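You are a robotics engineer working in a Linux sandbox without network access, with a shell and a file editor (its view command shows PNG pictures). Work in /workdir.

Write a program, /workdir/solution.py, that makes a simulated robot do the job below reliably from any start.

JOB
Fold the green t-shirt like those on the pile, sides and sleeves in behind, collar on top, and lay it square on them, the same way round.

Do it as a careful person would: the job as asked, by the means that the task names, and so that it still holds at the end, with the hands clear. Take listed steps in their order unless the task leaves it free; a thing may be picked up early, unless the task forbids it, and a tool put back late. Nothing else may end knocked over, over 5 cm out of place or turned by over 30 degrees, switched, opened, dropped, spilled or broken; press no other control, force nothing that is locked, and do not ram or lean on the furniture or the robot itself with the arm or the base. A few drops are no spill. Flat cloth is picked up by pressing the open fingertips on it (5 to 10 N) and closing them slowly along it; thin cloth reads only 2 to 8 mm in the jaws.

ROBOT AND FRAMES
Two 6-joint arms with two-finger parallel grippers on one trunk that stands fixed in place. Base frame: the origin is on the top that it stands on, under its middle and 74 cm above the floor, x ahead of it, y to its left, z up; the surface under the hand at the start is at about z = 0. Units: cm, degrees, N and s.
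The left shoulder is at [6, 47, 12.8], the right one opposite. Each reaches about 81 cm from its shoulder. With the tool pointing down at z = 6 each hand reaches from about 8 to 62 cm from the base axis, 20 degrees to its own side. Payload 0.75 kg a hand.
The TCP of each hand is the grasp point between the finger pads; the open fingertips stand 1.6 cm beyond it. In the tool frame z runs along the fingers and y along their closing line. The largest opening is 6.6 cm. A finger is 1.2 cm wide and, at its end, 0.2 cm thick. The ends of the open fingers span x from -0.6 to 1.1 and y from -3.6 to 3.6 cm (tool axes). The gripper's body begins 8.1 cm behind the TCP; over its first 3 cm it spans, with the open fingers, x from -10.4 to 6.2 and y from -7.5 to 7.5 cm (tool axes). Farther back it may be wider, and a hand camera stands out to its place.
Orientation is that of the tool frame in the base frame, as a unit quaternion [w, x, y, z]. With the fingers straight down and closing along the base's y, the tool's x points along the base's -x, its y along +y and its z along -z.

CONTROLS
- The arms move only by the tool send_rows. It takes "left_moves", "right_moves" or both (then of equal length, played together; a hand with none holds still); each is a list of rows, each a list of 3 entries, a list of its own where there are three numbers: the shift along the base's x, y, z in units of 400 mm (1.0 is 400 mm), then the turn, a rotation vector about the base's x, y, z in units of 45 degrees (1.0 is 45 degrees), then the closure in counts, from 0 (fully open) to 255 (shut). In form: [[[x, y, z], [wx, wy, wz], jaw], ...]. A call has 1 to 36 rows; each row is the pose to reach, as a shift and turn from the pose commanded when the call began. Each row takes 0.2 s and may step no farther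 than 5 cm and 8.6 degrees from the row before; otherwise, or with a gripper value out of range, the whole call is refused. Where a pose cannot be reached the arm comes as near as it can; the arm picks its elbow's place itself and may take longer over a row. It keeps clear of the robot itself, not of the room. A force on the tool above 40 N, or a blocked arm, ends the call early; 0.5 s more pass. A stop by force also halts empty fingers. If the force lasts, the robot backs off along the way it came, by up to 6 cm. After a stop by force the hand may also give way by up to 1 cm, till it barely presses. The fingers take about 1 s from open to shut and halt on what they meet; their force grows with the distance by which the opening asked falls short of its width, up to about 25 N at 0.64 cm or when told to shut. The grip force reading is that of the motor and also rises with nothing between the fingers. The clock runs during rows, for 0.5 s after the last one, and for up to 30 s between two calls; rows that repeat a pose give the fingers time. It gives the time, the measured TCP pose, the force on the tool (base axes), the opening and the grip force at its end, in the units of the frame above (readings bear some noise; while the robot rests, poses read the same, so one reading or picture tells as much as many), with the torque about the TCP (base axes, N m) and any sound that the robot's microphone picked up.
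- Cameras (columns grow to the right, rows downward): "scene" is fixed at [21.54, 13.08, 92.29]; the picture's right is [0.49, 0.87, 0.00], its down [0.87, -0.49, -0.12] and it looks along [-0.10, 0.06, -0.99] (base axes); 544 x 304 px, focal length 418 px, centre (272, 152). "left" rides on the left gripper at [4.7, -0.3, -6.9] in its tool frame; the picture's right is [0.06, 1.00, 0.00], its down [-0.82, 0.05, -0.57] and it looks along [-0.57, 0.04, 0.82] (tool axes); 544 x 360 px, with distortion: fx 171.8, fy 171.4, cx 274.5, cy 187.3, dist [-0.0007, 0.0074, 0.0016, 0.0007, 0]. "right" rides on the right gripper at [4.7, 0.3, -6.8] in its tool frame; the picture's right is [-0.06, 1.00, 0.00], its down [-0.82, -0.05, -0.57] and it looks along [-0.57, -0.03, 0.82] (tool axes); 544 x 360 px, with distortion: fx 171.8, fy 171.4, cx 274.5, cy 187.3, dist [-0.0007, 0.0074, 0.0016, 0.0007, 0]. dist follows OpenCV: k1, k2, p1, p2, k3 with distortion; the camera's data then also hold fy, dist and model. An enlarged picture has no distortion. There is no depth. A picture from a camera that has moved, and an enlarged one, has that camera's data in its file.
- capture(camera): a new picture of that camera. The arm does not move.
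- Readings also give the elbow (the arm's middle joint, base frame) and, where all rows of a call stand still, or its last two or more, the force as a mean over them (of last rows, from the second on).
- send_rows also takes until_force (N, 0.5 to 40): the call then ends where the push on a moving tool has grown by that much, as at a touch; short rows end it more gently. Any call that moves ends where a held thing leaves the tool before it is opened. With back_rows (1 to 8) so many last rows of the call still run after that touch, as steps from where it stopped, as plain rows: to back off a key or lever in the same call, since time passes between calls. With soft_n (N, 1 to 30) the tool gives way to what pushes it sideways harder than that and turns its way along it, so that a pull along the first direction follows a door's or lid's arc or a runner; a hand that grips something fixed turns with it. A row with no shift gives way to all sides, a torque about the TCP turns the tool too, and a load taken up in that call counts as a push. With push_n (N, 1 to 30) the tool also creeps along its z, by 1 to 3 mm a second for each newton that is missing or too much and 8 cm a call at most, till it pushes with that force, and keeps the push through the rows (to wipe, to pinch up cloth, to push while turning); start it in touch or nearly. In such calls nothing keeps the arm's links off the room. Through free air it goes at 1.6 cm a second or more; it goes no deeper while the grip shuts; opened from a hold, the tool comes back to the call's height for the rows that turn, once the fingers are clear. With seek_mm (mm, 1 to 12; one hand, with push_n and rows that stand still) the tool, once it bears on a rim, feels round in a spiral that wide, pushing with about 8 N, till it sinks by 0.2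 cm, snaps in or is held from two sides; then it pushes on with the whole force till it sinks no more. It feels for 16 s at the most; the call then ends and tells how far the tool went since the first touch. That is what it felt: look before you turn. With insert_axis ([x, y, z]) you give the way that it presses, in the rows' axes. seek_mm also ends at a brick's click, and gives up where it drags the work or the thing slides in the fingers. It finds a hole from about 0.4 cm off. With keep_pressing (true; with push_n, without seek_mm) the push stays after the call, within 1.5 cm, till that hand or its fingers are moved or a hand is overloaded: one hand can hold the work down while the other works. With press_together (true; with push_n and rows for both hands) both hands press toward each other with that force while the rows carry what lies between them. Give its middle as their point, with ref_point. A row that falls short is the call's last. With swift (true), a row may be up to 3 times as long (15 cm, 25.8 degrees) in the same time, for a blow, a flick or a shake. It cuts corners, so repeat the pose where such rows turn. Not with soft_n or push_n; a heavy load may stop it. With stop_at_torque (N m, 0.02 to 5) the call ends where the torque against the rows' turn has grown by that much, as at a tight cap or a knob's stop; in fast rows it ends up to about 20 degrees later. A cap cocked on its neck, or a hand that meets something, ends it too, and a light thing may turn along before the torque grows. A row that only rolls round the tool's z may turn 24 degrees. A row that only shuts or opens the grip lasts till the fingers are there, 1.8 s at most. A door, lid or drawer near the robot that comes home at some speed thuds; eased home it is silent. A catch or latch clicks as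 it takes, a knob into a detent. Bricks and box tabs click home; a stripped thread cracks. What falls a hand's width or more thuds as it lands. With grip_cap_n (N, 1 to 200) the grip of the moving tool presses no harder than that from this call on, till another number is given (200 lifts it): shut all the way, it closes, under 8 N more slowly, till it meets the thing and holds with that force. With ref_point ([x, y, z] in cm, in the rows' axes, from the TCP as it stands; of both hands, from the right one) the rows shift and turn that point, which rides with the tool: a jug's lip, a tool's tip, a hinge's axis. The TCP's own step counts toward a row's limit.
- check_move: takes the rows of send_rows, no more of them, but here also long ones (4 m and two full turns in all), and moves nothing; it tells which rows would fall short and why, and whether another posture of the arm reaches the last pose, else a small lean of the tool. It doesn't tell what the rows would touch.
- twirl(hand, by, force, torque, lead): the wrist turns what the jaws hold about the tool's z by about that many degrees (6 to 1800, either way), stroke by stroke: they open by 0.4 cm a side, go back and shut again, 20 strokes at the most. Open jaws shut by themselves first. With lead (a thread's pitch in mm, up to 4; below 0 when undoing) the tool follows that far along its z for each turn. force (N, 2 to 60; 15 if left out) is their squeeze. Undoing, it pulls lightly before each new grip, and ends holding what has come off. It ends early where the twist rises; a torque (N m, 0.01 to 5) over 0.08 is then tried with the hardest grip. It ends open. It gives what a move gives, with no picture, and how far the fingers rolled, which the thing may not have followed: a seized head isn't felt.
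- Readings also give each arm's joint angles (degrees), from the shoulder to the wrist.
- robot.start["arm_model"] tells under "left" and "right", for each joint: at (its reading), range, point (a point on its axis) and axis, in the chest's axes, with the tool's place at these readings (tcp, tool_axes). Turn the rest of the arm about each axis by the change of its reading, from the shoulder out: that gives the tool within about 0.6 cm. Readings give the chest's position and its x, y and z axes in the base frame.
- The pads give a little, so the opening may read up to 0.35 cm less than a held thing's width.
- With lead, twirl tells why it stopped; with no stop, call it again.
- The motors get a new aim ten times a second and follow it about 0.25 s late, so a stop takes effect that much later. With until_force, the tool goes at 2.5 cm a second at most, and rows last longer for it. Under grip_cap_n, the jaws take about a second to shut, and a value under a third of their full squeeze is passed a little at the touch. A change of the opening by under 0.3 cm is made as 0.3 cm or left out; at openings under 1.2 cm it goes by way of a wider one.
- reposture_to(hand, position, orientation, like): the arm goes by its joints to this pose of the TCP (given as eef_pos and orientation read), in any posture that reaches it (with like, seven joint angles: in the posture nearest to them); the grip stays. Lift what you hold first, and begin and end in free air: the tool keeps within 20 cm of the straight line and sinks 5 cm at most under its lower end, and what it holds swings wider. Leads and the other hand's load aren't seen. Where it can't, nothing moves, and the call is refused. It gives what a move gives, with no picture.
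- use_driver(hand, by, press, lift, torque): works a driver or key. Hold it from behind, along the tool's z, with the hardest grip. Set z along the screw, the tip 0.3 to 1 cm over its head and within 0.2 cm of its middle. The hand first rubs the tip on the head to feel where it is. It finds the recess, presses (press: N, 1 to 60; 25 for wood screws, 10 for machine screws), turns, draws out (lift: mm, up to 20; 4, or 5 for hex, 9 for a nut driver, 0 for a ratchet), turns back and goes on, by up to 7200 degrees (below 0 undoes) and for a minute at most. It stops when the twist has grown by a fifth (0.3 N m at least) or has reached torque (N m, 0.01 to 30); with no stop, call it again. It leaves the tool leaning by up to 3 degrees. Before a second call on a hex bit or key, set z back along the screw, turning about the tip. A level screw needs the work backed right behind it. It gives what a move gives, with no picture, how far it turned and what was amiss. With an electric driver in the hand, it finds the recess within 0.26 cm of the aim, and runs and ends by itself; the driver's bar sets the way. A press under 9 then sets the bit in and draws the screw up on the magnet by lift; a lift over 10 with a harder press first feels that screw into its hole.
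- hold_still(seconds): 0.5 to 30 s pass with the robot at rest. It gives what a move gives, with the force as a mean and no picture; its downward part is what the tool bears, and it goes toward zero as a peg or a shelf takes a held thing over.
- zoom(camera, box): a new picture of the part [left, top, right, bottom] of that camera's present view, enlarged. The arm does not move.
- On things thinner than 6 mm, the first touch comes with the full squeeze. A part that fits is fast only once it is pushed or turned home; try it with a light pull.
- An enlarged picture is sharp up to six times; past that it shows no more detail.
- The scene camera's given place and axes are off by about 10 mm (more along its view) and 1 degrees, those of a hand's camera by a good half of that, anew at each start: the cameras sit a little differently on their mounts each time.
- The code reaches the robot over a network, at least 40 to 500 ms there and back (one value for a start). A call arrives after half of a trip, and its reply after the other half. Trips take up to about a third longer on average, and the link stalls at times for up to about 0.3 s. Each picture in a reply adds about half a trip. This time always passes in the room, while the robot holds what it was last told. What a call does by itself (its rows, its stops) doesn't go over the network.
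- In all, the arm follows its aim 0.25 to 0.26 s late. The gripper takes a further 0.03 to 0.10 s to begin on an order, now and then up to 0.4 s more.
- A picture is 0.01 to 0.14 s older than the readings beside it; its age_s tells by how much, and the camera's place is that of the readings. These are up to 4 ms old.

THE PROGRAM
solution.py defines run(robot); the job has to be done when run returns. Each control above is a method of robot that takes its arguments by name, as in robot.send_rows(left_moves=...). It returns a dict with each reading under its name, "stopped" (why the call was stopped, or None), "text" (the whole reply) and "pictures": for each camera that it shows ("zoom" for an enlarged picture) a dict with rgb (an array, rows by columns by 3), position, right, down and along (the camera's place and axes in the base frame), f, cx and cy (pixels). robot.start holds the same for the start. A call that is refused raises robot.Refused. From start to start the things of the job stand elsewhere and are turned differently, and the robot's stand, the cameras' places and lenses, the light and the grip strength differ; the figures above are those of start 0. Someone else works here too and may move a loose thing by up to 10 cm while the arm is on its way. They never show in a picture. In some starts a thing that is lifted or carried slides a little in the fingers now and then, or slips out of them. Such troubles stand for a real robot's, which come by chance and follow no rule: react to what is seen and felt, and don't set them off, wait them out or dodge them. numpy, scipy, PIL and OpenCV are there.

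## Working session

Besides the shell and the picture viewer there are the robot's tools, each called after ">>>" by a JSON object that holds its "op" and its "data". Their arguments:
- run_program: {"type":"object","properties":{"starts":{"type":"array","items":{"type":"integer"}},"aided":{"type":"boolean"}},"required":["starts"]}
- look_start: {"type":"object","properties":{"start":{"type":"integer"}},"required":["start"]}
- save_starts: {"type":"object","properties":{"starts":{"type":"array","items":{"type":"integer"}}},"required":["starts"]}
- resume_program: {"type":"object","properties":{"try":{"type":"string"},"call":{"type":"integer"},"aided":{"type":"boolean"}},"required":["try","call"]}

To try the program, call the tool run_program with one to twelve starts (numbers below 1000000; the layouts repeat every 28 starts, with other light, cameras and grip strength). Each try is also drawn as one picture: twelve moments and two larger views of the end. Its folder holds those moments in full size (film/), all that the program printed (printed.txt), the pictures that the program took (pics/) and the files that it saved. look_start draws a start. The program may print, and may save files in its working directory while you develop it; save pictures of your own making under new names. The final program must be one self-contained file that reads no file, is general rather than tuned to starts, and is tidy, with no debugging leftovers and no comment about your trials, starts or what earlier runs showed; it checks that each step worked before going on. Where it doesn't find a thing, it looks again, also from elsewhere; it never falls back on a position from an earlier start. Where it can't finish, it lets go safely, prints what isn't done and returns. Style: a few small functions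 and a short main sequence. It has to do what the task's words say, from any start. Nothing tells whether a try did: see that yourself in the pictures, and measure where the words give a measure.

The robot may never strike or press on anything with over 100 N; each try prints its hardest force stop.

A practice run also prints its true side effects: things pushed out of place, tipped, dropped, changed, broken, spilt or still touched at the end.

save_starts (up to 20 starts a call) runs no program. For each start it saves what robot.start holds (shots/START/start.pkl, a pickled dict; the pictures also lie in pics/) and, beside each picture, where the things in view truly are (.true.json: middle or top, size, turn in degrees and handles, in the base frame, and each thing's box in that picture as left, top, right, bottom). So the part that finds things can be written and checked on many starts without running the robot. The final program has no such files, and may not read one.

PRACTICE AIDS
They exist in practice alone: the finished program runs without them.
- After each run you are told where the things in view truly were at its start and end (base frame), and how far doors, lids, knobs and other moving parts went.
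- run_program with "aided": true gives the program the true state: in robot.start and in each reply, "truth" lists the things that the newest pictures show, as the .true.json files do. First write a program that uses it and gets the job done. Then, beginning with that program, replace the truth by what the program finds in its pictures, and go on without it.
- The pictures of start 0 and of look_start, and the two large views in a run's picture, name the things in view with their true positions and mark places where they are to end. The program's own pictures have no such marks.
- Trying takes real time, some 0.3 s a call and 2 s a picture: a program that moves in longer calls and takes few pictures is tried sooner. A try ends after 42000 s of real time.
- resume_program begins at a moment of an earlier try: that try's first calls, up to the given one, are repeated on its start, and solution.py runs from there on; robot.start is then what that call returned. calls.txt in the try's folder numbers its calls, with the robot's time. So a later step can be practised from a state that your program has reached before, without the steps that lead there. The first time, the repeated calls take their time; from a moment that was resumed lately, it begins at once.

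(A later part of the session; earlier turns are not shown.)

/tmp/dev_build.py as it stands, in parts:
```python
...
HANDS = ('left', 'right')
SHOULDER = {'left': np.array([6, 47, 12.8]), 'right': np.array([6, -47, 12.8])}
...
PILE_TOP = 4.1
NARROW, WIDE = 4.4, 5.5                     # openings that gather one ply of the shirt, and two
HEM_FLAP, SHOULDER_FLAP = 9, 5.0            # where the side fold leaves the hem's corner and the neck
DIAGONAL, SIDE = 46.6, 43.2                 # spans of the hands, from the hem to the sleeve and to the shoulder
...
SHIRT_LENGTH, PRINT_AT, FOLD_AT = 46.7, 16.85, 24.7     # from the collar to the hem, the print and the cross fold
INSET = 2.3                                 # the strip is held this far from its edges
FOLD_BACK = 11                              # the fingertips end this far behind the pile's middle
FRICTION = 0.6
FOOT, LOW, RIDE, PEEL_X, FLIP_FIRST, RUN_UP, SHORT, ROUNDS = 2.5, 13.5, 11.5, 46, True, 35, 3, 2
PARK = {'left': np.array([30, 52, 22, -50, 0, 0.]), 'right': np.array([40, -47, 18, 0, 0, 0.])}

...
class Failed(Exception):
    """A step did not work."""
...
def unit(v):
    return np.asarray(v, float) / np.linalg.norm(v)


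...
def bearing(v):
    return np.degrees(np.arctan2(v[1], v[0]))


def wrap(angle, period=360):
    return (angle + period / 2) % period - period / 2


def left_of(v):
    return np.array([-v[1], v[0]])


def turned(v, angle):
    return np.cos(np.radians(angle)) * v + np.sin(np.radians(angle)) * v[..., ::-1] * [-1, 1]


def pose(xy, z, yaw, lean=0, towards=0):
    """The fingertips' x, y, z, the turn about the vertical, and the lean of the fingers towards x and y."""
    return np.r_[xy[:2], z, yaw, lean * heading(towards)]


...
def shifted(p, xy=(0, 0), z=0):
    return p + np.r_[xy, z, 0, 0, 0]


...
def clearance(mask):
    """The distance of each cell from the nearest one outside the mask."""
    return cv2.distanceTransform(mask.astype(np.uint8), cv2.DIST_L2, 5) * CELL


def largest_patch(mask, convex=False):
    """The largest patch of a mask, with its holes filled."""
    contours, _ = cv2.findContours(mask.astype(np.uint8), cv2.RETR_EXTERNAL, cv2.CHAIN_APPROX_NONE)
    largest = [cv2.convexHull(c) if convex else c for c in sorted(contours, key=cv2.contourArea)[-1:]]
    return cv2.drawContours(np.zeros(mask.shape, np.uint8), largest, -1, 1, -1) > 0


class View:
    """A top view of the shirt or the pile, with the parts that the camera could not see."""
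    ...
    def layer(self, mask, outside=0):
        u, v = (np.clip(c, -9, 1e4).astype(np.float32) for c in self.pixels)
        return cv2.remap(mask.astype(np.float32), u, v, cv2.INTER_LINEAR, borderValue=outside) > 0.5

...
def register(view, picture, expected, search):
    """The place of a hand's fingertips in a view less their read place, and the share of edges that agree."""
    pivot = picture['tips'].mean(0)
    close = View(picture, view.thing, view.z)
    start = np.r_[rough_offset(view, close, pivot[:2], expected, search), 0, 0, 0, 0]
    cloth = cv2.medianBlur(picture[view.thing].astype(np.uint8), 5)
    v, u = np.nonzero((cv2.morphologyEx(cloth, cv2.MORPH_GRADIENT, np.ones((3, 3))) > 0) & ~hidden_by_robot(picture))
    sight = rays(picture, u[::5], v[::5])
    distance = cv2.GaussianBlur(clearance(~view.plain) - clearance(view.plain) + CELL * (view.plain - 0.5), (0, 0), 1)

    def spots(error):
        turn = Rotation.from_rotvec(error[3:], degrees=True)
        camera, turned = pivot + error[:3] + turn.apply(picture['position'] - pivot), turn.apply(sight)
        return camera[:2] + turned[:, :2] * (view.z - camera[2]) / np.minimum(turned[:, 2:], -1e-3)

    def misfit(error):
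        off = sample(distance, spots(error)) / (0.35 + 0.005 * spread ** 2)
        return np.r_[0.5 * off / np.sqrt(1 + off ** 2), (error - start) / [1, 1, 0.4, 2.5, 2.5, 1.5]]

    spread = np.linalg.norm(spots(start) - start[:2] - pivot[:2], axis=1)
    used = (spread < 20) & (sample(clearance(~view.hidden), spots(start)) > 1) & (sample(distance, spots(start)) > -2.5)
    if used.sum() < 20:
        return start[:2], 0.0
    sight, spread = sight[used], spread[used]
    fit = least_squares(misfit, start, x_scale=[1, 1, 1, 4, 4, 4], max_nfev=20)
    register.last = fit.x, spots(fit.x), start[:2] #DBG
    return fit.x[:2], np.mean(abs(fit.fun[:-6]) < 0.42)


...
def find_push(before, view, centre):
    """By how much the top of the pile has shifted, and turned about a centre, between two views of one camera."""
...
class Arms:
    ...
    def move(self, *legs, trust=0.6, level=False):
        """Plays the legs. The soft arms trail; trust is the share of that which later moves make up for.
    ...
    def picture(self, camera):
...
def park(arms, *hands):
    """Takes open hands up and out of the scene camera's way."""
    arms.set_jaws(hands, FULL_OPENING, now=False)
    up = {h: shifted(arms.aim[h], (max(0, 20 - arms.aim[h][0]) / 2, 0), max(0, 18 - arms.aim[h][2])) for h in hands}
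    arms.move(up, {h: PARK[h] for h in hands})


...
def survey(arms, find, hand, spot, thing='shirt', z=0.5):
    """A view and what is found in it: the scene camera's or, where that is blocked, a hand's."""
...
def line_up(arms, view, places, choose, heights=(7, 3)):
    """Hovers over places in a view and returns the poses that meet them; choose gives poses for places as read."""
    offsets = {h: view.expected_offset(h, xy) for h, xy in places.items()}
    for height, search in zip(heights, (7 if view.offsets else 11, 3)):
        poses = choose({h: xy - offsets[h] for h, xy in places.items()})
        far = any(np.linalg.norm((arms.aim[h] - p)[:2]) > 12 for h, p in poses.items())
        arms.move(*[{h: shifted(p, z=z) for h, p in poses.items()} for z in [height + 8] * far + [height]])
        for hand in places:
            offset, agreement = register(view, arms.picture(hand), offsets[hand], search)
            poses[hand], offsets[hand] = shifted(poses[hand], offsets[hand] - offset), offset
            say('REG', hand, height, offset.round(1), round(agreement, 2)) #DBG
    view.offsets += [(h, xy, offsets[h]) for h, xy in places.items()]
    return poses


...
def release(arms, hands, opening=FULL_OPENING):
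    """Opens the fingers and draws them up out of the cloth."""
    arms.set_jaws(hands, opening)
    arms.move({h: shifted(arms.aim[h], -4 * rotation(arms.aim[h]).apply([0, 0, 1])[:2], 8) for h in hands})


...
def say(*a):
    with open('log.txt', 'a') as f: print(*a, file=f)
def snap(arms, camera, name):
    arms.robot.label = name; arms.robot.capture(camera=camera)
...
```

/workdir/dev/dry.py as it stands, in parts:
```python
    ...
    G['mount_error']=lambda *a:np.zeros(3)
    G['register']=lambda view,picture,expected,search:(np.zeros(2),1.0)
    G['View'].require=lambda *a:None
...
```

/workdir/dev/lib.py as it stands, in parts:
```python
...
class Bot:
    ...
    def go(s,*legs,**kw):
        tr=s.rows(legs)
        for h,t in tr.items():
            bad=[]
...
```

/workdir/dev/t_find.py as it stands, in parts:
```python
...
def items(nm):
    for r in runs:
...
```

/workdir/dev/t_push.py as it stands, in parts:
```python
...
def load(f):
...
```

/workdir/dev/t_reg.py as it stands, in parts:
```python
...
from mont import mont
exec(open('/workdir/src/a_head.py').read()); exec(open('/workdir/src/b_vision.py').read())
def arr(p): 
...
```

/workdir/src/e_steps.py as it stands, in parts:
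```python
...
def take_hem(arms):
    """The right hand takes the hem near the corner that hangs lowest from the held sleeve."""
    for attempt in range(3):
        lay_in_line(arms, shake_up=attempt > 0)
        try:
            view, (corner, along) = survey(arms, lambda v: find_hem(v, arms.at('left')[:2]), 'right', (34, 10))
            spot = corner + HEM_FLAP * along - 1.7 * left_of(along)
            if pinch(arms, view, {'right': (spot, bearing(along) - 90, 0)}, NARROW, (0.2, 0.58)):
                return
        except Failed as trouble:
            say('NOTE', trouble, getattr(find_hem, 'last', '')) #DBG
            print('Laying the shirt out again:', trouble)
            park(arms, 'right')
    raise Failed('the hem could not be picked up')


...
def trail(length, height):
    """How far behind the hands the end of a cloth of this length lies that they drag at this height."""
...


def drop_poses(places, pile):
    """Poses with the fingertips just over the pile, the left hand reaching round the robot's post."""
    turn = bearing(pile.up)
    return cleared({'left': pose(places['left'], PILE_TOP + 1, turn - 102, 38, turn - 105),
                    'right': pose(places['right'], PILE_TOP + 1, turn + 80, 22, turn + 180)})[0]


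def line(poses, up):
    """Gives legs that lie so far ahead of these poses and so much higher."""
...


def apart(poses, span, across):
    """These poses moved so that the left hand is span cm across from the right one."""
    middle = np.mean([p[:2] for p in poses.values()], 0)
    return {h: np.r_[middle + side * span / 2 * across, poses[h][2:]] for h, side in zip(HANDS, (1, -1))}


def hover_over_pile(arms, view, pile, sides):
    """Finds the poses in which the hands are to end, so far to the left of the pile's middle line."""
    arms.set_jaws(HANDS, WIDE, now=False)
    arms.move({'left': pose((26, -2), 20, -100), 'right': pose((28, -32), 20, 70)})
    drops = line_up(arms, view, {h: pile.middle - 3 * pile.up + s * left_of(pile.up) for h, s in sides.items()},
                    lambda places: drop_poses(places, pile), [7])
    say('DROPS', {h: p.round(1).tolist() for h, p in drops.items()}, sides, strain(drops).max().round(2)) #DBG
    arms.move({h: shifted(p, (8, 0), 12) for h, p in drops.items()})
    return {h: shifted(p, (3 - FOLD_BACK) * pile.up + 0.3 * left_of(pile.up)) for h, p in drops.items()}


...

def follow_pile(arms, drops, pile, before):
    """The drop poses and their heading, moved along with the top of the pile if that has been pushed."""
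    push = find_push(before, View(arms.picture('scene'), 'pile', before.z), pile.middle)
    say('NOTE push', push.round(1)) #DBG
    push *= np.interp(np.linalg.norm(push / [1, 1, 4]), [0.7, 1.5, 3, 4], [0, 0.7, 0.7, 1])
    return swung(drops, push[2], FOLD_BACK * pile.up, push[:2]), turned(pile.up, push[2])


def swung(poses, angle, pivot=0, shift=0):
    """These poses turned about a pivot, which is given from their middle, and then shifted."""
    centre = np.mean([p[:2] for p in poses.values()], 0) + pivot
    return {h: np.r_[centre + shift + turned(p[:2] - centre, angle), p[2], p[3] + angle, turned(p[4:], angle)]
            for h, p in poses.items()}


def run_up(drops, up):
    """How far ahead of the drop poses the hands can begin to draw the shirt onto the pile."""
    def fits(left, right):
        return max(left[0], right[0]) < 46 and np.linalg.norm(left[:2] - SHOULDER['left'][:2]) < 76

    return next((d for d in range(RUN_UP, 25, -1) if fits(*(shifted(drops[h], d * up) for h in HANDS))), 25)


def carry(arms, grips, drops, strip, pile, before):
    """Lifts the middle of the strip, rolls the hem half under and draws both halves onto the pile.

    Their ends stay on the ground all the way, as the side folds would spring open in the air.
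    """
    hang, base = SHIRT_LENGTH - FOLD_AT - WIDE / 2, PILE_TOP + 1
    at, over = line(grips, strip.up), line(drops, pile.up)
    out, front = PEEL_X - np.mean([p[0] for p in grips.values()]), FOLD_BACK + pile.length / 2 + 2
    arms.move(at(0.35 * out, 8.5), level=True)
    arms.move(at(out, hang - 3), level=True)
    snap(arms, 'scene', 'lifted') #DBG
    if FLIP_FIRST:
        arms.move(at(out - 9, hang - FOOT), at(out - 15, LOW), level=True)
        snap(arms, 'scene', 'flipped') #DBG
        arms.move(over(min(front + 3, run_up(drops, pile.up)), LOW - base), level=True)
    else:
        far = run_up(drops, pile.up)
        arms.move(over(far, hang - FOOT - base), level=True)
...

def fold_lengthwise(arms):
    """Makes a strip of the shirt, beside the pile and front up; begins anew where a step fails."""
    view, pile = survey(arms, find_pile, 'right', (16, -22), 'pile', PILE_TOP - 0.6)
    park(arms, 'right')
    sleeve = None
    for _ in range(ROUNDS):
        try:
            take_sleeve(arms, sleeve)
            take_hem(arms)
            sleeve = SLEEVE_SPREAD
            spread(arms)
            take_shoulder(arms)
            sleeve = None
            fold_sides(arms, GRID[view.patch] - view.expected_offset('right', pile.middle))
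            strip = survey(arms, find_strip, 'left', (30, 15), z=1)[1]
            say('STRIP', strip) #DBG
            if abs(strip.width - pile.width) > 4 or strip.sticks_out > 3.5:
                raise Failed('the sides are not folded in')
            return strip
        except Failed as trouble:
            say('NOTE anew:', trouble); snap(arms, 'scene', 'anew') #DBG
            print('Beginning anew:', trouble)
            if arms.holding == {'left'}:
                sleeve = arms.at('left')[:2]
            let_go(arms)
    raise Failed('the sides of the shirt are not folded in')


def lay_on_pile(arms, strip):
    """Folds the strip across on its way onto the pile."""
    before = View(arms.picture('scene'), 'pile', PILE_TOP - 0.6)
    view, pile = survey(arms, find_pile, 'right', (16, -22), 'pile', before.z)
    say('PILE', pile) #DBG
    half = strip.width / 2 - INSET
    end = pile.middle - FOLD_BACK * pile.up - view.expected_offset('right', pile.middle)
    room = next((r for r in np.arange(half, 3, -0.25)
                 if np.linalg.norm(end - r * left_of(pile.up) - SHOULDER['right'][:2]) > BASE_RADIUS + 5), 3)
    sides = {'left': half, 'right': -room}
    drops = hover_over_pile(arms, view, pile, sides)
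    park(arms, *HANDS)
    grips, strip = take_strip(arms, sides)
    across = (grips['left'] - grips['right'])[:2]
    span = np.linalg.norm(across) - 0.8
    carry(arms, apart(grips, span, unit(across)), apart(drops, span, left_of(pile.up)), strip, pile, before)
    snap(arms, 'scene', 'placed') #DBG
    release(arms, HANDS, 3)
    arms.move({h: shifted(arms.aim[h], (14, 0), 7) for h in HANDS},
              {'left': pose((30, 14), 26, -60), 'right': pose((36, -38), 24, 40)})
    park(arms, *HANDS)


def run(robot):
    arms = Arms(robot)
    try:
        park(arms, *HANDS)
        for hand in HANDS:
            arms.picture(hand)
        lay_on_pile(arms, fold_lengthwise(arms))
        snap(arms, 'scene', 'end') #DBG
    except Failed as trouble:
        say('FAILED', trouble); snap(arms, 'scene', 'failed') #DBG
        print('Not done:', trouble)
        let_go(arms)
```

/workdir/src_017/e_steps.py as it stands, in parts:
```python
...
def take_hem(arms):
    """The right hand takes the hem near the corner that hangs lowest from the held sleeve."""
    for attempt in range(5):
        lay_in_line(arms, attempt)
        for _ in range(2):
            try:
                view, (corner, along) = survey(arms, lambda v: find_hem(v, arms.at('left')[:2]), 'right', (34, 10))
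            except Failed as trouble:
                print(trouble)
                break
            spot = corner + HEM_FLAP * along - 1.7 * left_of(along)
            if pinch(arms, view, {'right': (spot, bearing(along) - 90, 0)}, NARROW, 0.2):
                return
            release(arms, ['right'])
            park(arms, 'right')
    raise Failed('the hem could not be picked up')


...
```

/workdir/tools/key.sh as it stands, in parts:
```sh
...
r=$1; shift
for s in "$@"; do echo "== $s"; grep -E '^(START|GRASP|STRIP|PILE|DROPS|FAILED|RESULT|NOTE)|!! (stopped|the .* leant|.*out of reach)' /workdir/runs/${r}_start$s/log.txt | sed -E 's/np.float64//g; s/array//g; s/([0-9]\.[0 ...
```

View /workdir/view/a.png

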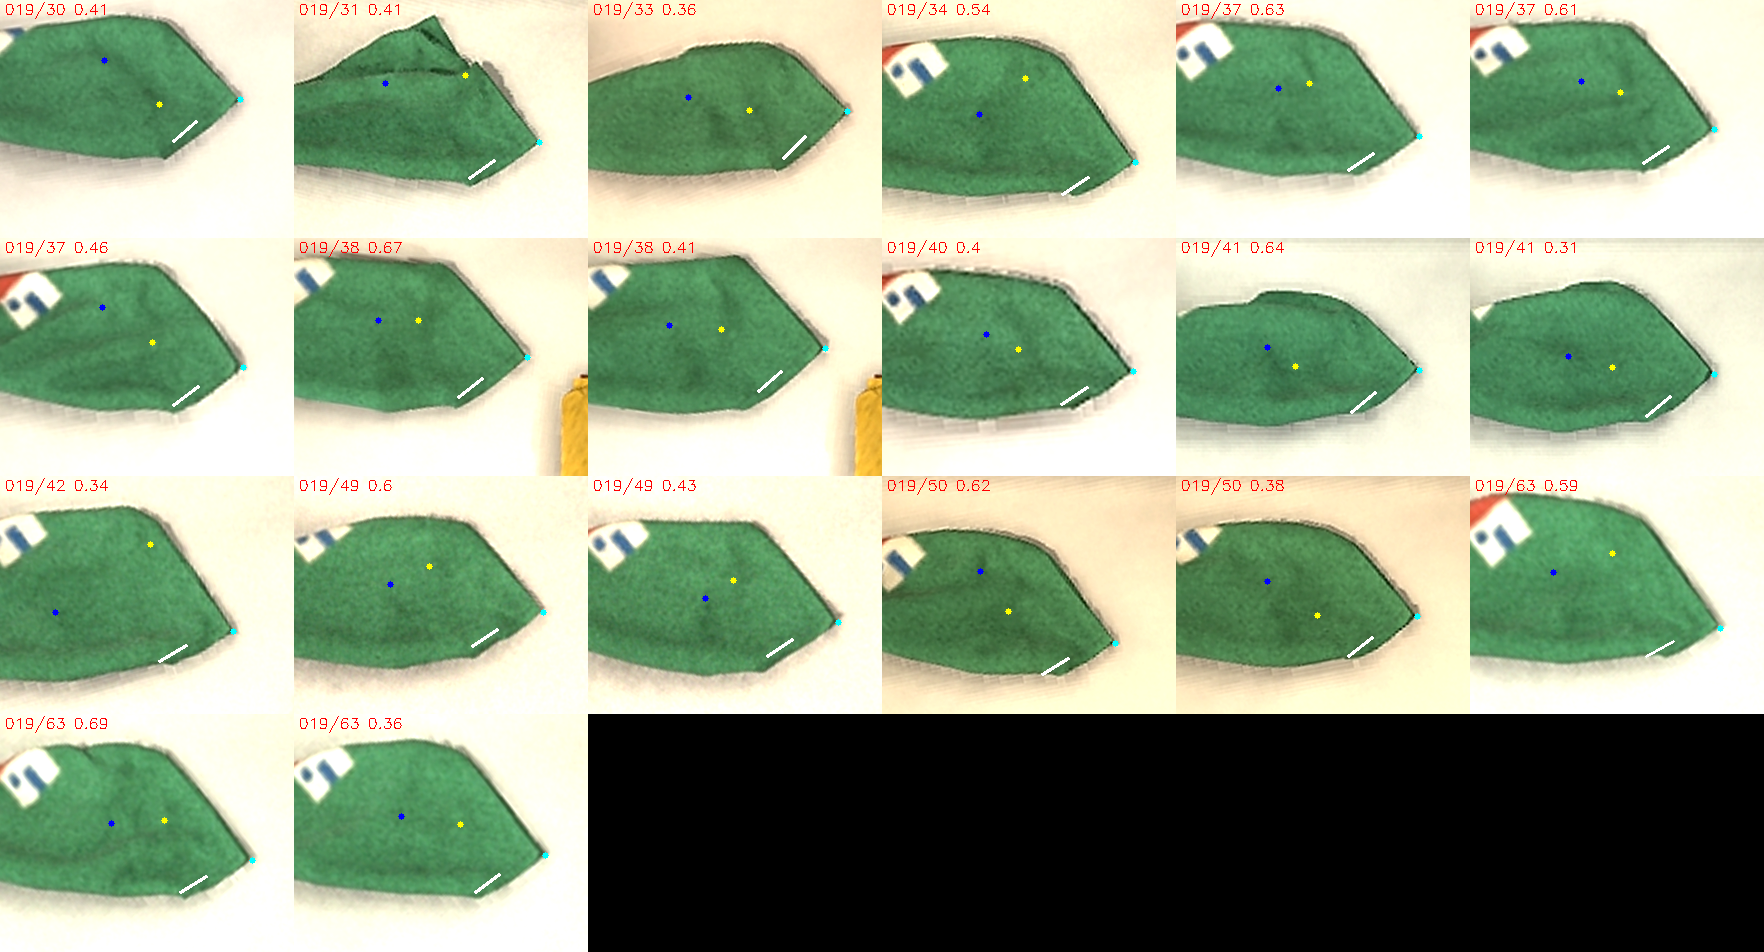

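```bash
cd /workdir; grep -n "^HEM_FLAP\|^WIDTH\|^NARROW\|^DIAGONAL" src_0*/*.py | cut -c1-120; for r in 015 016 017 018; do echo -n "$r: "; grep -h "^GRASP {'right'" runs/${r}_*/log.txt | awk -F, '{print $NF}' | tr -d ')} ' | sort | tr '\n' ' '; echo; done; python3 dev/t_width.py runs/01[78]_start* | sed 's/np.float64//g; s/[()]//g' | cut -c1-170; python3 - <<'EOF'
import pickle,glob
d=pickle.load(open(glob.glob('/workdir/runs/019_start41/*_end_scene.pkl')[0],'rb'))
for t in d['truth']: print(t)
EOF
```

```text
src_012/a_head.py:28:NARROW = 4.4                                # opening that gathers a small pleat
src_012/a_head.py:29:HEM_FLAP, SHOULDER_FLAP = 6.8, 5.8          # where the side fold leaves the hem's corner and the n
src_012/a_head.py:30:DIAGONAL, SIDE = 48, 43                     # spans of the hands, from the hem to the sleeve and to
src_012/a_head.py:31:WIDTH, FOLD_AT = 21, 24                     # cloth between the side folds, and above the cross fol
src_015/a_head.py:33:NARROW = 4.4                                # opening that gathers a small pleat
src_015/a_head.py:34:HEM_FLAP, SHOULDER_FLAP = 7.5, 6.2          # where the side fold leaves the hem's corner and the n
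src_015/a_head.py:35:DIAGONAL, SIDE = 47.5, 43                   # spans of the hands, from the hem to the sleeve and to
src_015/a_head.py:36:WIDTH = {'left': 22.4, 'right': 21.0}       # cloth between the side folds, at the shoulders and th
src_016/a_head.py:33:NARROW = 4.4                                # opening that gathers a small pleat
src_016/a_head.py:34:HEM_FLAP, SHOULDER_FLAP = 8.3, 6.2          # where the side fold leaves the hem's corner and the n
src_016/a_head.py:35:DIAGONAL, SIDE = 47, 43                     # spans of the hands, from the hem to the sleeve and to
src_016/a_head.py:36:WIDTH = {'left': 24.0, 'right': 20.6}       # cloth between the side folds, at the shoulders and th
src_016/y_variants.py:2:NARROW_HEM = dict(HEM_FLAP=9.5, DIAGONAL=46.3, WIDTH={'left': 24.0, 'right': 17.5})
src_017/a_head.py:33:NARROW = 4.4                                # opening that gathers a small pleat
src_017/a_head.py:34:HEM_FLAP, SHOULDER_FLAP = 8.5, 6.5          # where the side fold leaves the hem's corner and the n
src_017/a_head.py:35:DIAGONAL, SIDE = 47, 43                     # spans of the hands, from the hem to the sleeve and to
src_017/a_head.py:36:WIDTH = {'left': 23.8, 'right': 19.5}       # cloth between the side folds, at the shoulders and th
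src_017/y_variants.py:2:NARROW_HEM = dict(HEM_FLAP=9.5, DIAGONAL=46.3, WIDTH={'left': 23.8, 'right': 17})
src_018/a_head.py:34:NARROW, WIDE = 4.4, 5.5                     # openings that gather one ply of the shirt, and two
src_018/a_head.py:35:HEM_FLAP, SHOULDER_FLAP = 9, 5.8            # where the side fold leaves the hem's corner and the n
src_018/a_head.py:36:DIAGONAL, SIDE = 46.6, 43.2                 # spans of the hands, from the hem to the sleeve and to
src_018/a_head.py:37:WIDTH = {'left': 23, 'right': 19}           # cloth between the side folds, at the shoulders and th
src_019/a_head.py:34:NARROW, WIDE = 4.4, 5.5                     # openings that gather one ply of the shirt, and two
src_019/a_head.py:35:HEM_FLAP, SHOULDER_FLAP = 9, 5.0            # where the side fold leaves the hem's corner and the n
src_019/a_head.py:36:DIAGONAL, SIDE = 46.6, 43.2                 # spans of the hands, from the hem to the sleeve and to
src_019/a_head.py:37:WIDTH = {'left': 21.7, 'right': 19}         # cloth between the side folds, at the shoulders and th
015: 0.32 0.36 0.36 0.4 0.4 0.42 0.45 0.48 0.52 0.54 0.55 0.55 
016: 0.23 0.33 0.35 0.35 0.36 0.37 0.42 0.43 0.44 0.44 0.46 0.55 
017: 0.32 0.33 0.36 0.37 0.38 0.4 0.41 0.42 0.44 0.44 0.49 0.64 
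018: 0.2 0.21 0.28 0.3 0.31 0.32 0.33 0.36 0.38 0.38 0.4 0.46 0.46 0.51 0.6 0.61 0.62 0.63 0.64 0.65 0.66 0.68 0.78 
017_start1   len 46.2 widths [20.5, 20.1, 19.1, 17.4, 17.1] neck pts [ 5.2 -5.8] neck off 0.2 A,B side 10.0 10.4 house -0.6 -16.4 turn -1 out 1.2
017_start12  len 46.9 widths [20.3, 20.6, 19.6, 18.0, 19.1] neck pts [ 5.4 -5.5] neck off 0.0 A,B side 10.1 10.2 house -0.4 -17.0 turn -3 out 1.1
017_start13  len 48.2 widths [22.0, 21.8, 21.0, 19.1, 20.5] neck pts [ 5.1 -6. ] neck off -0.0 A,B side 11.0 11.0 house -0.4 -17.5 turn 0 out 1.3
runs/017_start14 the shirt is partly hidden
017_start2   len 46.7 widths [21.6, 21.2, 20.3, 19.5, 19.2] neck pts [ 5.8 -5.6] neck off 0.4 A,B side 10.4 11.2 house 0.1 -17.1 turn 1 out 1.0
017_start22  len 46.6 widths [21.5, 21.3, 20.3, 19.5, 19.6] neck pts [ 6.9 -4.3] neck off 1.4 A,B side 9.4 12.1 house 1.4 -17.1 turn 2 out 1.1
017_start3   len 47.1 widths [20.2, 20.5, 19.7, 17.4, 17.2] neck pts [ 5.3 -5.3] neck off 0.0 A,B side 10.1 10.1 house -0.5 -17.2 turn 0 out 0.6
017_start5   len 48.2 widths [21.7, 21.4, 20.8, 20.7, 20.2] neck pts [ 6.5 -4.6] neck off 1.2 A,B side 9.7 12.0 house 0.0 -17.2 turn 1 out 0.7
017_start6   len 46.6 widths [21.1, 20.5, 19.8, 18.9, 18.1] neck pts [ 5.1 -5.8] neck off 0.2 A,B side 10.3 10.8 house -0.5 -17.1 turn 2 out 1.2
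017_start9   len 47.8 widths [22.8, 22.1, 21.4, 20.6, 20.2] neck pts [ 6.  -5.2] neck off 1.0 A,B side 10.4 12.4 house 0.3 -17.1 turn 1 out 1.6
runs/018_start0 the shirt is partly hidden
018_start10  len 47.0 widths [19.4, 19.6, 19.2, 18.1, 17.4] neck pts [ 5.2 -5.9] neck off 0.0 A,B side 9.7 9.7 house 0.0 -17.0 turn -2 out 0.6
018_start11  len 46.9 widths [19.8, 20.2, 20.4, 19.6, 20.1] neck pts [ 5.8 -5.5] neck off 0.5 A,B side 9.4 10.4 house 0.3 -16.7 turn 3 out 1.5
runs/018_start14 the shirt is partly hidden
018_start27  len 48.1 widths [21.0, 20.7, 20.7, 19.2, 18.7] neck pts [ 5.3 -6. ] neck off -0.0 A,B side 10.5 10.5 house -0.3 -17.3 turn 0 out 0.7
018_start36  len 45.9 widths [20.4, 19.9, 19.5, 19.1, 19.3] neck pts [ 5.4 -5.6] neck off 0.3 A,B side 9.9 10.5 house -0.3 -16.6 turn 1 out 1.3
018_start7   len 47.6 widths [20.1, 20.5, 20.3, 19.0, 18.3] neck pts [ 5.9 -5.4] neck off 0.4 A,B side 9.7 10.4 house 0.3 -16.5 turn 3 out 0.3
018_start9   len 47.4 widths [19.9, 19.9, 19.9, 19.3, 18.4] neck pts [ 5.4 -5.6] neck off 0.0 A,B side 9.9 10.0 house 0.3 -16.9 turn -2 out 0.4
{'name': 'green t-shirt', 'centre': [10.3, -23.8, 5.5], 'corners': [[19.0, -11.2, 4.9], [-1.0, -15.3, 6.2], [1.1, -33.9, 5.9], [22.2, -33.2, 2.9]], 'top_z': 7.9, 'own_corners': [[19.4, -18.5, 5.2], [19.7, -27.0, 5.6], [17.5, -20.4, 6.3], [15.6, -27.2, 6.2]], 'lies_open': 0.27, 'neck': [22.2, -21.1, 4.3]}
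{'name': 'folded yellow t-shirt', 'centre': [11.2, -22.2, 3.1], 'size': [21.5, 24.4, 2.1], 'yaw': -80.0, 'tilt': 0, 'foot_top_z': [2.1, 4.1]}
{'name': 'folded red t-shirt', 'centre': [12.6, -22.1, 1.0], 'size': [21.5, 24.4, 2.1], 'yaw': -82.0, 'tilt': 0, 'foot_top_z': [-0.2, 2.2]}
```

```bash
cd /workdir; python3 - <<'EOF'
p='src/d_motion.py'; s=open(p).read()
old=s[s.index("        for hand in places:\n            offset, agreement"):s.index("    view.offsets += [(h, xy")]
new='''        found = {h: register(view, arms.picture(h), offsets[h], search) for h in places}
        for h in places: say('REG', h, height, found[h].round(1)) #DBG
        if len(places) == 2:        # along the cloth, half of what the pictures differ by is their own error
            way = left_of(unit(places['left'] - places['right']))
            error = (found['left'] - found['right']) @ way / 2 * way
            found = {'left': found['left'] - error / 2, 'right': found['right'] + error / 2}
        poses, offsets = {h: shifted(p, offsets[h] - found[h]) for h, p in poses.items()}, found
'''
s=s.replace(old,new); open(p,'w').write(s)
p='src/b_vision.py'; s=open(p).read()
s=s.replace("less their read place, and the share of edges that agree.","less their read place.")
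s=s.replace("        return start[:2], 0.0\n","        return start[:2]\n").replace("    return fit.x[:2], np.mean(abs(fit.fun[:-6]) < 0.42)\n","    return fit.x[:2]\n")
open(p,'w').write(s)

p='src/e_steps.py'; s=open(p).read()
s=s.replace("    for attempt in range(3):\n        lay_in_line","    for attempt in range(5):\n        lay_in_line")
old=s[s.index("def apart("):s.index("def hover_over_pile")]
new='''def midway(poses):
    return np.mean([p[:2] for p in poses.values()], 0)


def apart(poses, span):
    """These poses, moved along the line between them till they are span cm apart."""
    across = unit((poses['left'] - poses['right'])[:2])
    return {h: np.r_[midway(poses) + side * span / 2 * across, poses[h][2:]] for h, side in zip(HANDS, (1, -1))}


def swung(poses, angle, shift, pivot=0):
    """These poses, turned about a pivot that is given from their middle, and then shifted."""
    centre = midway(poses) + pivot
    return {h: np.r_[centre + shift + turned(p[:2] - centre, angle), p[2], p[3] + angle, turned(p[4:], angle)]
            for h, p in poses.items()}


'''
s=s.replace(old,new)
s=s.replace("    return {h: shifted(p, (3 - FOLD_BACK) * pile.up + 0.3 * left_of(pile.up)) for h, p in drops.items()}",
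            "    return swung(drops, LEAD_TURN, (3 - FOLD_BACK) * pile.up + LEAD_ASIDE * left_of(pile.up))")
old=s[s.index("def follow_pile"):s.index("def fold_lengthwise")]
new='''def follow_pile(arms, drops, pile, before):
    """Legs on the line to the drop poses, which move along with the top of the pile if that has been pushed."""
    push = find_push(before, View(arms.picture('scene'), 'pile', before.z), pile.middle)
    say('NOTE push', push.round(1)) #DBG
    push *= np.interp(np.linalg.norm(push / [1, 1, 4]), [0.7, 1.5, 3, 4], [0, 0.7, 0.7, 1])
    return line(swung(drops, push[2], push[:2], FOLD_BACK * pile.up), turned(pile.up, push[2]))


def roll_hem_under(arms, grips, strip):
    """Lifts the strip's middle and draws it back over the hem; both ends stay on the table and keep the sides in."""
    at, out = line(grips, strip.up), PEEL_X - midway(grips)[0]
    arms.move(at(0.35 * out, 0.55 * LOW), level=True)
    arms.move(at(out, LOW), level=True)
    snap(arms, 'scene', 'lifted') #DBG
    arms.move(at(out - trail(HANG, LOW) - 4.5, LOW), level=True)
    snap(arms, 'scene', 'flipped') #DBG


def draw_to_pile(arms, drops, pile):
    """Draws the shirt along the table, round the pile's corner, till it is in front of the pile."""
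    edge = FOLD_BACK + pile.length / 2
    for room in (5, 4, 3, 2):
        goal = {h: shifted(p, (edge + room) * pile.up, LOW - p[2]) for h, p in drops.items()}
        if np.linalg.norm(goal['left'][:2] - SHOULDER['left'][:2]) < LEFT_REACH:
            break
    corner = midway(drops) + edge * pile.up + pile.width / 2 * left_of(pile.up)
    share = np.clip((midway(arms.aim)[1] - corner[1] - 8) / (midway(arms.aim) - midway(goal))[1], 0.2, 0.8)
    beside = {h: p + share * (goal[h] - p) for h, p in arms.aim.items()}
    arms.move(swung(beside, 0, (max(0, corner[0] + 4.5 - midway(beside)[0]), 0)), goal, level=True)


def draw_onto_pile(arms, drops, pile, before):
    """Draws both halves over the pile's edge till the hem is on top, then lays the fold down and lets go."""
    def leg(height):
        return over(HANG - trail(HANG, height), height - DROP)

    arms.robot.label = 'front' #DBG
    over = follow_pile(arms, drops, pile, before)
    arms.move(over(FOLD_BACK + 6, RIDE - DROP), level=True)
    snap(arms, 'scene', 'edge') #DBG
    arms.move(leg(RIDE), level=True)
    arms.robot.label = 'ride' #DBG
    over = follow_pile(arms, drops, pile, before)
    arms.move(leg(7), over(0, 0), level=True)
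    arms.move(over(0, 0))
    snap(arms, 'scene', 'placed') #DBG
    release(arms, HANDS, 3)
    arms.move({h: shifted(arms.aim[h], (14, 0), 7) for h in HANDS},
              {'left': pose((30, 14), 26, -60), 'right': pose((36, -38), 24, 40)})
    park(arms, *HANDS)


'''
s=s.replace(old,new)
s=s.replace("PILE_TOP + 1, turn - 102","PILE_TOP + DROP, turn - 102").replace("PILE_TOP + 1, turn + 80","PILE_TOP + DROP, turn + 80")
s=s.replace("lambda places: drop_poses(places, pile), [7])","lambda places: drop_poses(places, pile), [5])").replace("shifted(p, (8, 0), 12) for h, p in drops.items()","shifted(p, (8, 0), 10) for h, p in drops.items()")
old=s[s.index("    across = (grips['left'] - grips['right'])[:2]"):s.index("def run(robot)")]
new='''    span = np.linalg.norm((grips['left'] - grips['right'])[:2]) - SLACK
    roll_hem_under(arms, apart(grips, span), strip)
    draw_to_pile(arms, apart(drops, span), pile)
    draw_onto_pile(arms, apart(drops, span), pile, before)
    return pile


def check_result(arms, pile):
    """The shirt has to be of the pile's size, point the same way and cover it."""
    view, shirt = survey(arms, find_folded, 'right', pile.middle, z=PILE_TOP + 1.5)
    uncovered = clearance(~view.patch)[largest_patch(view.patch | view.layer(view.picture['pile']))].max()
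    say('RESULT', shirt, wrap(bearing(shirt.up) - bearing(pile.up)).round(), uncovered) #DBG
    if max(abs(shirt.length - pile.length), abs(shirt.width - pile.width), shirt.sticks_out + 0.5) > 2.5:
        raise Failed('the shirt is on the pile, but not folded to its size')
    if uncovered > 3 or abs(wrap(bearing(shirt.up) - bearing(pile.up))) > 10:
        raise Failed('the shirt does not lie square on the pile')


'''
s=s.replace(old,new)
s=s.replace("""        lay_on_pile(arms, fold_lengthwise(arms))
        snap(arms, 'scene', 'end') #DBG
""","""        pile = lay_on_pile(arms, fold_lengthwise(arms))
        snap(arms, 'scene', 'end') #DBG
        check_result(arms, pile)
""")
open(p,'w').write(s)
p='src/a_head.py'; s=open(p).read()
s=s.replace("HEM_FLAP, SHOULDER_FLAP = 9, 5.0  ","HEM_FLAP, SHOULDER_FLAP = 8.2, 5.2").replace("DIAGONAL, SIDE = 46.6, 43.2","DIAGONAL, SIDE = 47.0, 43.2").replace("WIDTH = {'left': 21.7, 'right': 19}  ","WIDTH = {'left': 22.7, 'right': 19.5}")
s=s.replace("INSET = 2.3                                 # the strip is held this far from its edges\n","INSET, SLACK = 2.3, 0.5                     # the strip is held so far from its edges, and so loosely\nHANG = SHIRT_LENGTH - FOLD_AT - WIDE / 2    # from the fingertips to the hem\n")
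s=s.replace("FOOT, LOW, RIDE, PEEL_X, FLIP_FIRST, RUN_UP, SHORT, ROUNDS = 2.5, 13.5, 11.5, 46, True, 35, 3, 2\n",
"""PEEL_X, LEFT_REACH = 44, 76                 # how far out the held strip can go
LOW, RIDE, DROP = 13.5, 11.5, 2.8           # its height over the table, over the pile, and where it is let go
LEAD_TURN, LEAD_ASIDE = 3.3, 0.7            # the hands aim so far left, as the drawn shirt trails to their right
ROUNDS = 2
""")
open(p,'w').write(s)
open('src/y_variants.py','w').write('''
MID, DEEP = dict(LOW=12, PEEL_X=43), dict(LOW=10.5, PEEL_X=42)
VARIANTS = {70: {}, 39: {}, 59: {}, 53: {}, 32: {}, 77: MID, 55: MID, 29: MID, 91: MID, 66: MID, 64: DEEP, 45: DEEP}
''')
EOF
sed -i 's/(np.zeros(2),1.0)/np.zeros(2)/' dev/dry.py; ./build.sh dev /tmp/dev_build.py; python3 dev/dry.py 70,39,59,53,32,77,55,29,91,66,64,45 > /tmp/d1.txt 2>&1; grep -v "NOTE push\|NOTE span\|^Not done\|^FAILED the shirt" /tmp/d1.txt | cut -c1-200; for s in 70 91; do grep -E "rollhem|drawto|drawonto" /tmp/dry/start$s/log.txt | grep rows | sed -E 's/real=[0-9\/]+//; s/F=\[[^]]*\]//g; s/err=\[[^]]*\]//g; s/layonpile.//; s/, /,/g' | cut -c1-200; done
```

```text
1052 /tmp/dev_build.py
70 sim time 135 rows 422 calls 54 cpu 6.1
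DROPS {'left': [21.2, -8.0, 6.9, -130.8, -26.3, -27.4], 'right': [13.3, -22.4, 6.9, 51.2, -19.3, 10.6]} {'left': 8.2, 'right': np.float64(-8.2)} 0.0
FAILED the print on the shirt does not show
Beginning anew: the sides are not folded in
Beginning anew: the sides are not folded in
39 sim time 166 rows 576 calls 55 cpu 5.6
NOTE anew: the sides are not folded in
NOTE anew: the sides are not folded in
FAILED the sides of the shirt are not folded in
59 sim time 134 rows 418 calls 53 cpu 5.8
DROPS {'left': [11.6, -16.8, 6.9, -101.6, -9.6, -36.8], 'right': [11.7, -32.5, 6.9, 80.4, -22.0, -0.2]} {'left': 8.2, 'right': np.float64(-7.449999999999999)} 0.0
FAILED the print on the shirt does not show
53 sim time 142 rows 454 calls 54 cpu 5.1
DROPS {'left': [-1.1, -15.3, 6.9, -106.4, -23.6, -36.2], 'right': [-2.4, -31.7, 6.9, 75.6, -22.2, 0.2]} {'left': 8.2, 'right': np.float64(-8.2)} 0.01
FAILED the print on the shirt does not show
32 sim time 135 rows 423 calls 53 cpu 4.0
DROPS {'left': [11.1, -17.2, 6.9, -114.8, -17.7, -33.6], 'right': [7.5, -33.2, 6.9, 67.2, -21.5, 4.9]} {'left': 8.2, 'right': np.float64(-8.2)} 0.0
FAILED the print on the shirt does not show
77 sim time 135 rows 421 calls 53 cpu 4.2
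DROPS {'left': [20.3, -14.4, 6.9, -115.5, -18.1, -33.4], 'right': [16.5, -30.3, 6.9, 66.5, -21.4, 5.1]} {'left': 8.2, 'right': np.float64(-8.2)} 0.0
FAILED the print on the shirt does not show
55 sim time 132 rows 416 calls 51 cpu 4.5
DROPS {'left': [14.7, -6.6, 6.9, -80.3, 4.4, -37.7], 'right': [20.7, -21.9, 6.9, 101.7, -20.4, -8.1]} {'left': 8.2, 'right': np.float64(-8.2)} 0.0
FAILED the print on the shirt does not show
29 sim time 136 rows 433 calls 52 cpu 4.5
DROPS {'left': [0.5, -18.4, 6.9, -86.6, -19.1, -38.9], 'right': [4.7, -33.2, 6.9, 95.5, -23.3, -3.5]} {'left': 8.2, 'right': np.float64(-7.199999999999999)} 0.0
FAILED the print on the shirt does not show
91 sim time 138 rows 429 calls 55 cpu 5.8
DROPS {'left': [14.7, -15.4, 6.9, -127.1, -24.5, -29.1], 'right': [7.7, -30.3, 6.9, 54.9, -19.9, 9.3]} {'left': 8.2, 'right': np.float64(-8.2)} 0.0
FAILED the print on the shirt does not show
66 sim time 133 rows 419 calls 52 cpu 5.6
DROPS {'left': [18.0, 0.6, 6.9, -107.8, -13.5, -35.5], 'right': [16.3, -15.7, 6.9, 74.2, -21.9, 2.2]} {'left': 8.2, 'right': np.float64(-8.2)} 0.0
FAILED the print on the shirt does not show
64 sim time 134 rows 419 calls 53 cpu 5.6
DROPS {'left': [19.6, -14.2, 6.9, -115.4, -18.1, -33.4], 'right': [15.8, -30.2, 6.9, 66.6, -21.4, 5.1]} {'left': 8.2, 'right': np.float64(-8.2)} 0.0
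FAILED the print on the shirt does not show
45 sim time 135 rows 421 calls 54 cpu 5.9
DROPS {'left': [13.9, -18.8, 6.9, -105.3, -11.9, -36.1], 'right': [13.1, -32.9, 6.9, 76.7, -22.0, 1.3]} {'left': 8.2, 'right': np.float64(-5.949999999999999)} 0.0
FAILED the print on the shirt does not show
#70 rollhemunder rows=3 t=105.6  | l [34.0,24.0,9.0,-84.0,2.9,-27.8]   w=0.4 | r [35.5,10.2,9.0,96.0,-2.9,27.8]   w=0.4
#71 rollhemunder rows=4 t=107.1  | l [43.2,25.0,15.1,-84.0,2.9,-27.8]   w=0.4 | r [44.7,11.1,15.1,96.0,8.8,43.0]   w=0.4
#73 rollhemunder rows=4 t=109.0  | l [32.0,23.8,15.0,-84.0,2.9,-27.8]   w=0.4 | r [33.5,10.0,15.6,96.0,-0.6,30.9]   w=0.4
#74 rollhemunder rows=1 t=109.9  | l [29.2,23.5,15.1,-84.0,2.9,-27.8]   w=0.4 | r [30.7,9.7,15.1,96.0,-2.9,27.8]   w=0.4
#76 drawtopile rows=4 t=111.8  | l [36.0,11.2,14.7,-97.0,-5.3,-28.2]   w=0.4 | r [35.3,-2.3,14.6,83.6,-8.0,22.4]   w=0.4
#77 drawtopile rows=4 t=113.3  | l [40.6,-1.3,14.2,-110.2,-13.7,-28.5]   w=0.4 | r [37.6,-14.4,14.1,71.0,-13.1,16.8]   w=0.4
#78 drawtopile rows=4 t=114.8  | l [38.7,-12.8,13.7,-122.3,-8.8,-46.2]   w=0.4 | r [33.6,-25.6,13.7,59.4,-17.8,11.7]   w=0.4
#79 drawtopile rows=3 t=116.1  | l [37.9,-17.8,13.5,-127.5,-4.5,-55.7]   w=0.4 | r [31.8,-30.4,13.5,54.5,-19.9,9.5]   w=0.4
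#81 drawontopile rows=4 t=118.0  | l [30.4,-13.7,15.2,-127.5,-18.0,-39.5]   w=0.4 | r [24.3,-26.3,15.1,54.5,-19.9,9.5]   w=0.4
#82 drawontopile rows=1 t=118.9  | l [28.5,-12.6,15.6,-127.5,-21.5,-36.0]   w=0.4 | r [22.5,-25.2,15.6,54.5,-19.9,9.5]   w=0.4
#84 drawontopile rows=4 t=120.8  | l [20.1,-8.0,15.6,-127.5,-24.7,-28.9]   w=0.4 | r [14.1,-20.6,15.6,54.5,-19.9,9.5]   w=0.4
#86 drawontopile rows=4 t=122.7  | l [15.1,-5.2,9.0,-127.5,-24.7,-28.9]   w=0.4 | r [9.0,-17.8,9.0,54.5,-19.9,9.5]   w=0.4
#87 drawontopile rows=1 t=123.6  | l [13.6,-4.4,6.9,-127.5,-24.7,-28.9]   w=0.4 | r [7.6,-17.0,6.9,54.5,-19.9,9.5]   w=0.4
#88 drawontopile rows=1 t=124.5  | l [13.6,-4.4,6.9,-127.5,-24.7,-28.9]   w=0.4 | r [7.6,-17.0,6.9,54.5,-19.9,9.5]   w=0.4
#90 drawontopile.release rows=1 t=125.8  | l [13.6,-4.4,6.9,-127.5,-24.7,-28.9]   w=3.0023529411764707 | r [7.6,-17.0,6.9,54.5,-19.9,9.5]   w=3.0023529411764707
#91 drawontopile.release rows=2 t=126.9  | l [15.2,-2.6,14.9,-127.5,-24.7,-28.9]   w=3.0023529411764707 | r [8.9,-17.7,14.9,54.5,-19.9,9.5]   w=3.0023529411764707
#92 drawontopile rows=14 t=130.4  | l [30.0,14.0,26.0,-60.0,0.0,0.0]   w=3.0023529411764707 | r [36.0,-38.0,24.0,40.0,0.0,0.0]   w=3.0023529411764707
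#93 drawontopile.park rows=10 t=133.1  | l [30.0,52.0,22.0,-50.0,0.0,0.0]   w=6.6 | r [40.0,-47.0,18.0,0.0,0.0,0.0]   w=6.6
#70 rollhemunder rows=3 t=106.2  | l [33.7,24.0,8.2,-84.0,2.9,-27.8]   w=0.4 | r [35.1,10.1,8.2,96.0,-2.9,27.8]   w=0.4
#71 rollhemunder rows=4 t=107.7  | l [42.2,24.9,13.6,-84.0,2.9,-27.8]   w=0.4 | r [43.7,11.0,13.6,96.0,6.7,40.5]   w=0.4
#73 rollhemunder rows=4 t=109.6  | l [31.7,23.8,13.4,-84.0,2.9,-27.8]   w=0.4 | r [33.2,9.9,14.4,96.0,0.3,32.1]   w=0.4
#74 rollhemunder rows=2 t=110.7  | l [26.5,23.3,13.6,-84.0,2.9,-27.8]   w=0.4 | r [27.9,9.4,13.6,96.0,-2.9,27.8]   w=0.4
#76 drawtopile rows=4 t=112.6  | l [30.3,11.0,13.2,-94.3,-3.7,-28.5]   w=0.4 | r [30.0,-2.7,13.1,86.2,-7.5,22.7]   w=0.4
#77 drawtopile rows=4 t=114.1  | l [34.1,-1.3,12.8,-104.6,-10.4,-29.2]   w=0.4 | r [32.1,-14.7,12.7,76.4,-12.0,17.6]   w=0.4
#78 drawtopile rows=4 t=115.6  | l [33.5,-14.2,12.3,-115.5,-11.4,-40.2]   w=0.4 | r [29.7,-27.4,12.3,66.1,-16.8,12.3]   w=0.4
#79 drawtopile rows=4 t=117.1  | l [32.5,-20.8,12.1,-121.0,-5.9,-54.4]   w=0.4 | r [27.8,-33.9,12.1,60.9,-19.2,9.5]   w=0.4
#80 drawtopile rows=2 t=118.2  | l [32.0,-24.1,12.0,-123.8,-1.1,-62.5]   w=0.4 | r [26.8,-37.1,12.0,58.2,-20.4,8.2]   w=0.4
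#82 drawontopile rows=4 t=120.1  | l [24.2,-20.5,14.9,-123.8,-14.3,-46.9]   w=0.4 | r [19.0,-33.4,14.9,58.2,-20.4,8.2]   w=0.4
#83 drawontopile rows=1 t=121.0  | l [22.2,-19.5,15.6,-123.8,-17.8,-44.0]   w=0.4 | r [17.1,-32.5,15.6,58.2,-20.4,8.2]   w=0.4
#85 drawontopile rows=4 t=122.9  | l [13.6,-15.5,15.6,-123.8,-22.7,-30.4]   w=0.4 | r [8.4,-28.5,15.6,58.2,-20.4,8.2]   w=0.4
#87 drawontopile rows=4 t=124.8  | l [8.3,-13.1,9.0,-123.8,-22.7,-30.4]   w=0.4 | r [3.2,-26.0,9.0,58.2,-20.4,8.2]   w=0.4
#88 drawontopile rows=1 t=125.7  | l [6.8,-12.3,6.9,-123.8,-22.7,-30.4]   w=0.4 | r [1.7,-25.3,6.9,58.2,-20.4,8.2]   w=0.4
#89 drawontopile rows=1 t=126.6  | l [6.8,-12.3,6.9,-123.8,-22.7,-30.4]   w=0.4 | r [1.7,-25.3,6.9,58.2,-20.4,8.2]   w=0.4
#91 drawontopile.release rows=1 t=127.9  | l [6.8,-12.3,6.9,-123.8,-22.7,-30.4]   w=3.0023529411764707 | r [1.7,-25.3,6.9,58.2,-20.4,8.2]   w=3.0023529411764707
#92 drawontopile.release rows=2 t=129.0  | l [8.3,-10.4,14.9,-123.8,-22.7,-30.4]   w=3.0023529411764707 | r [3.1,-25.9,14.9,58.2,-20.4,8.2]   w=3.0023529411764707
#93 drawontopile rows=14 t=132.5  | l [30.0,14.0,26.0,-60.0,0.0,0.0]   w=3.0023529411764707 | r [36.0,-38.0,24.0,40.0,0.0,0.0]   w=3.0023529411764707
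#94 drawontopile.park rows=10 t=135.2  | l [30.0,52.0,22.0,-50.0,0.0,0.0]   w=6.6 | r [40.0,-47.0,18.0,0.0,0.0,0.0]   w=6.6
```

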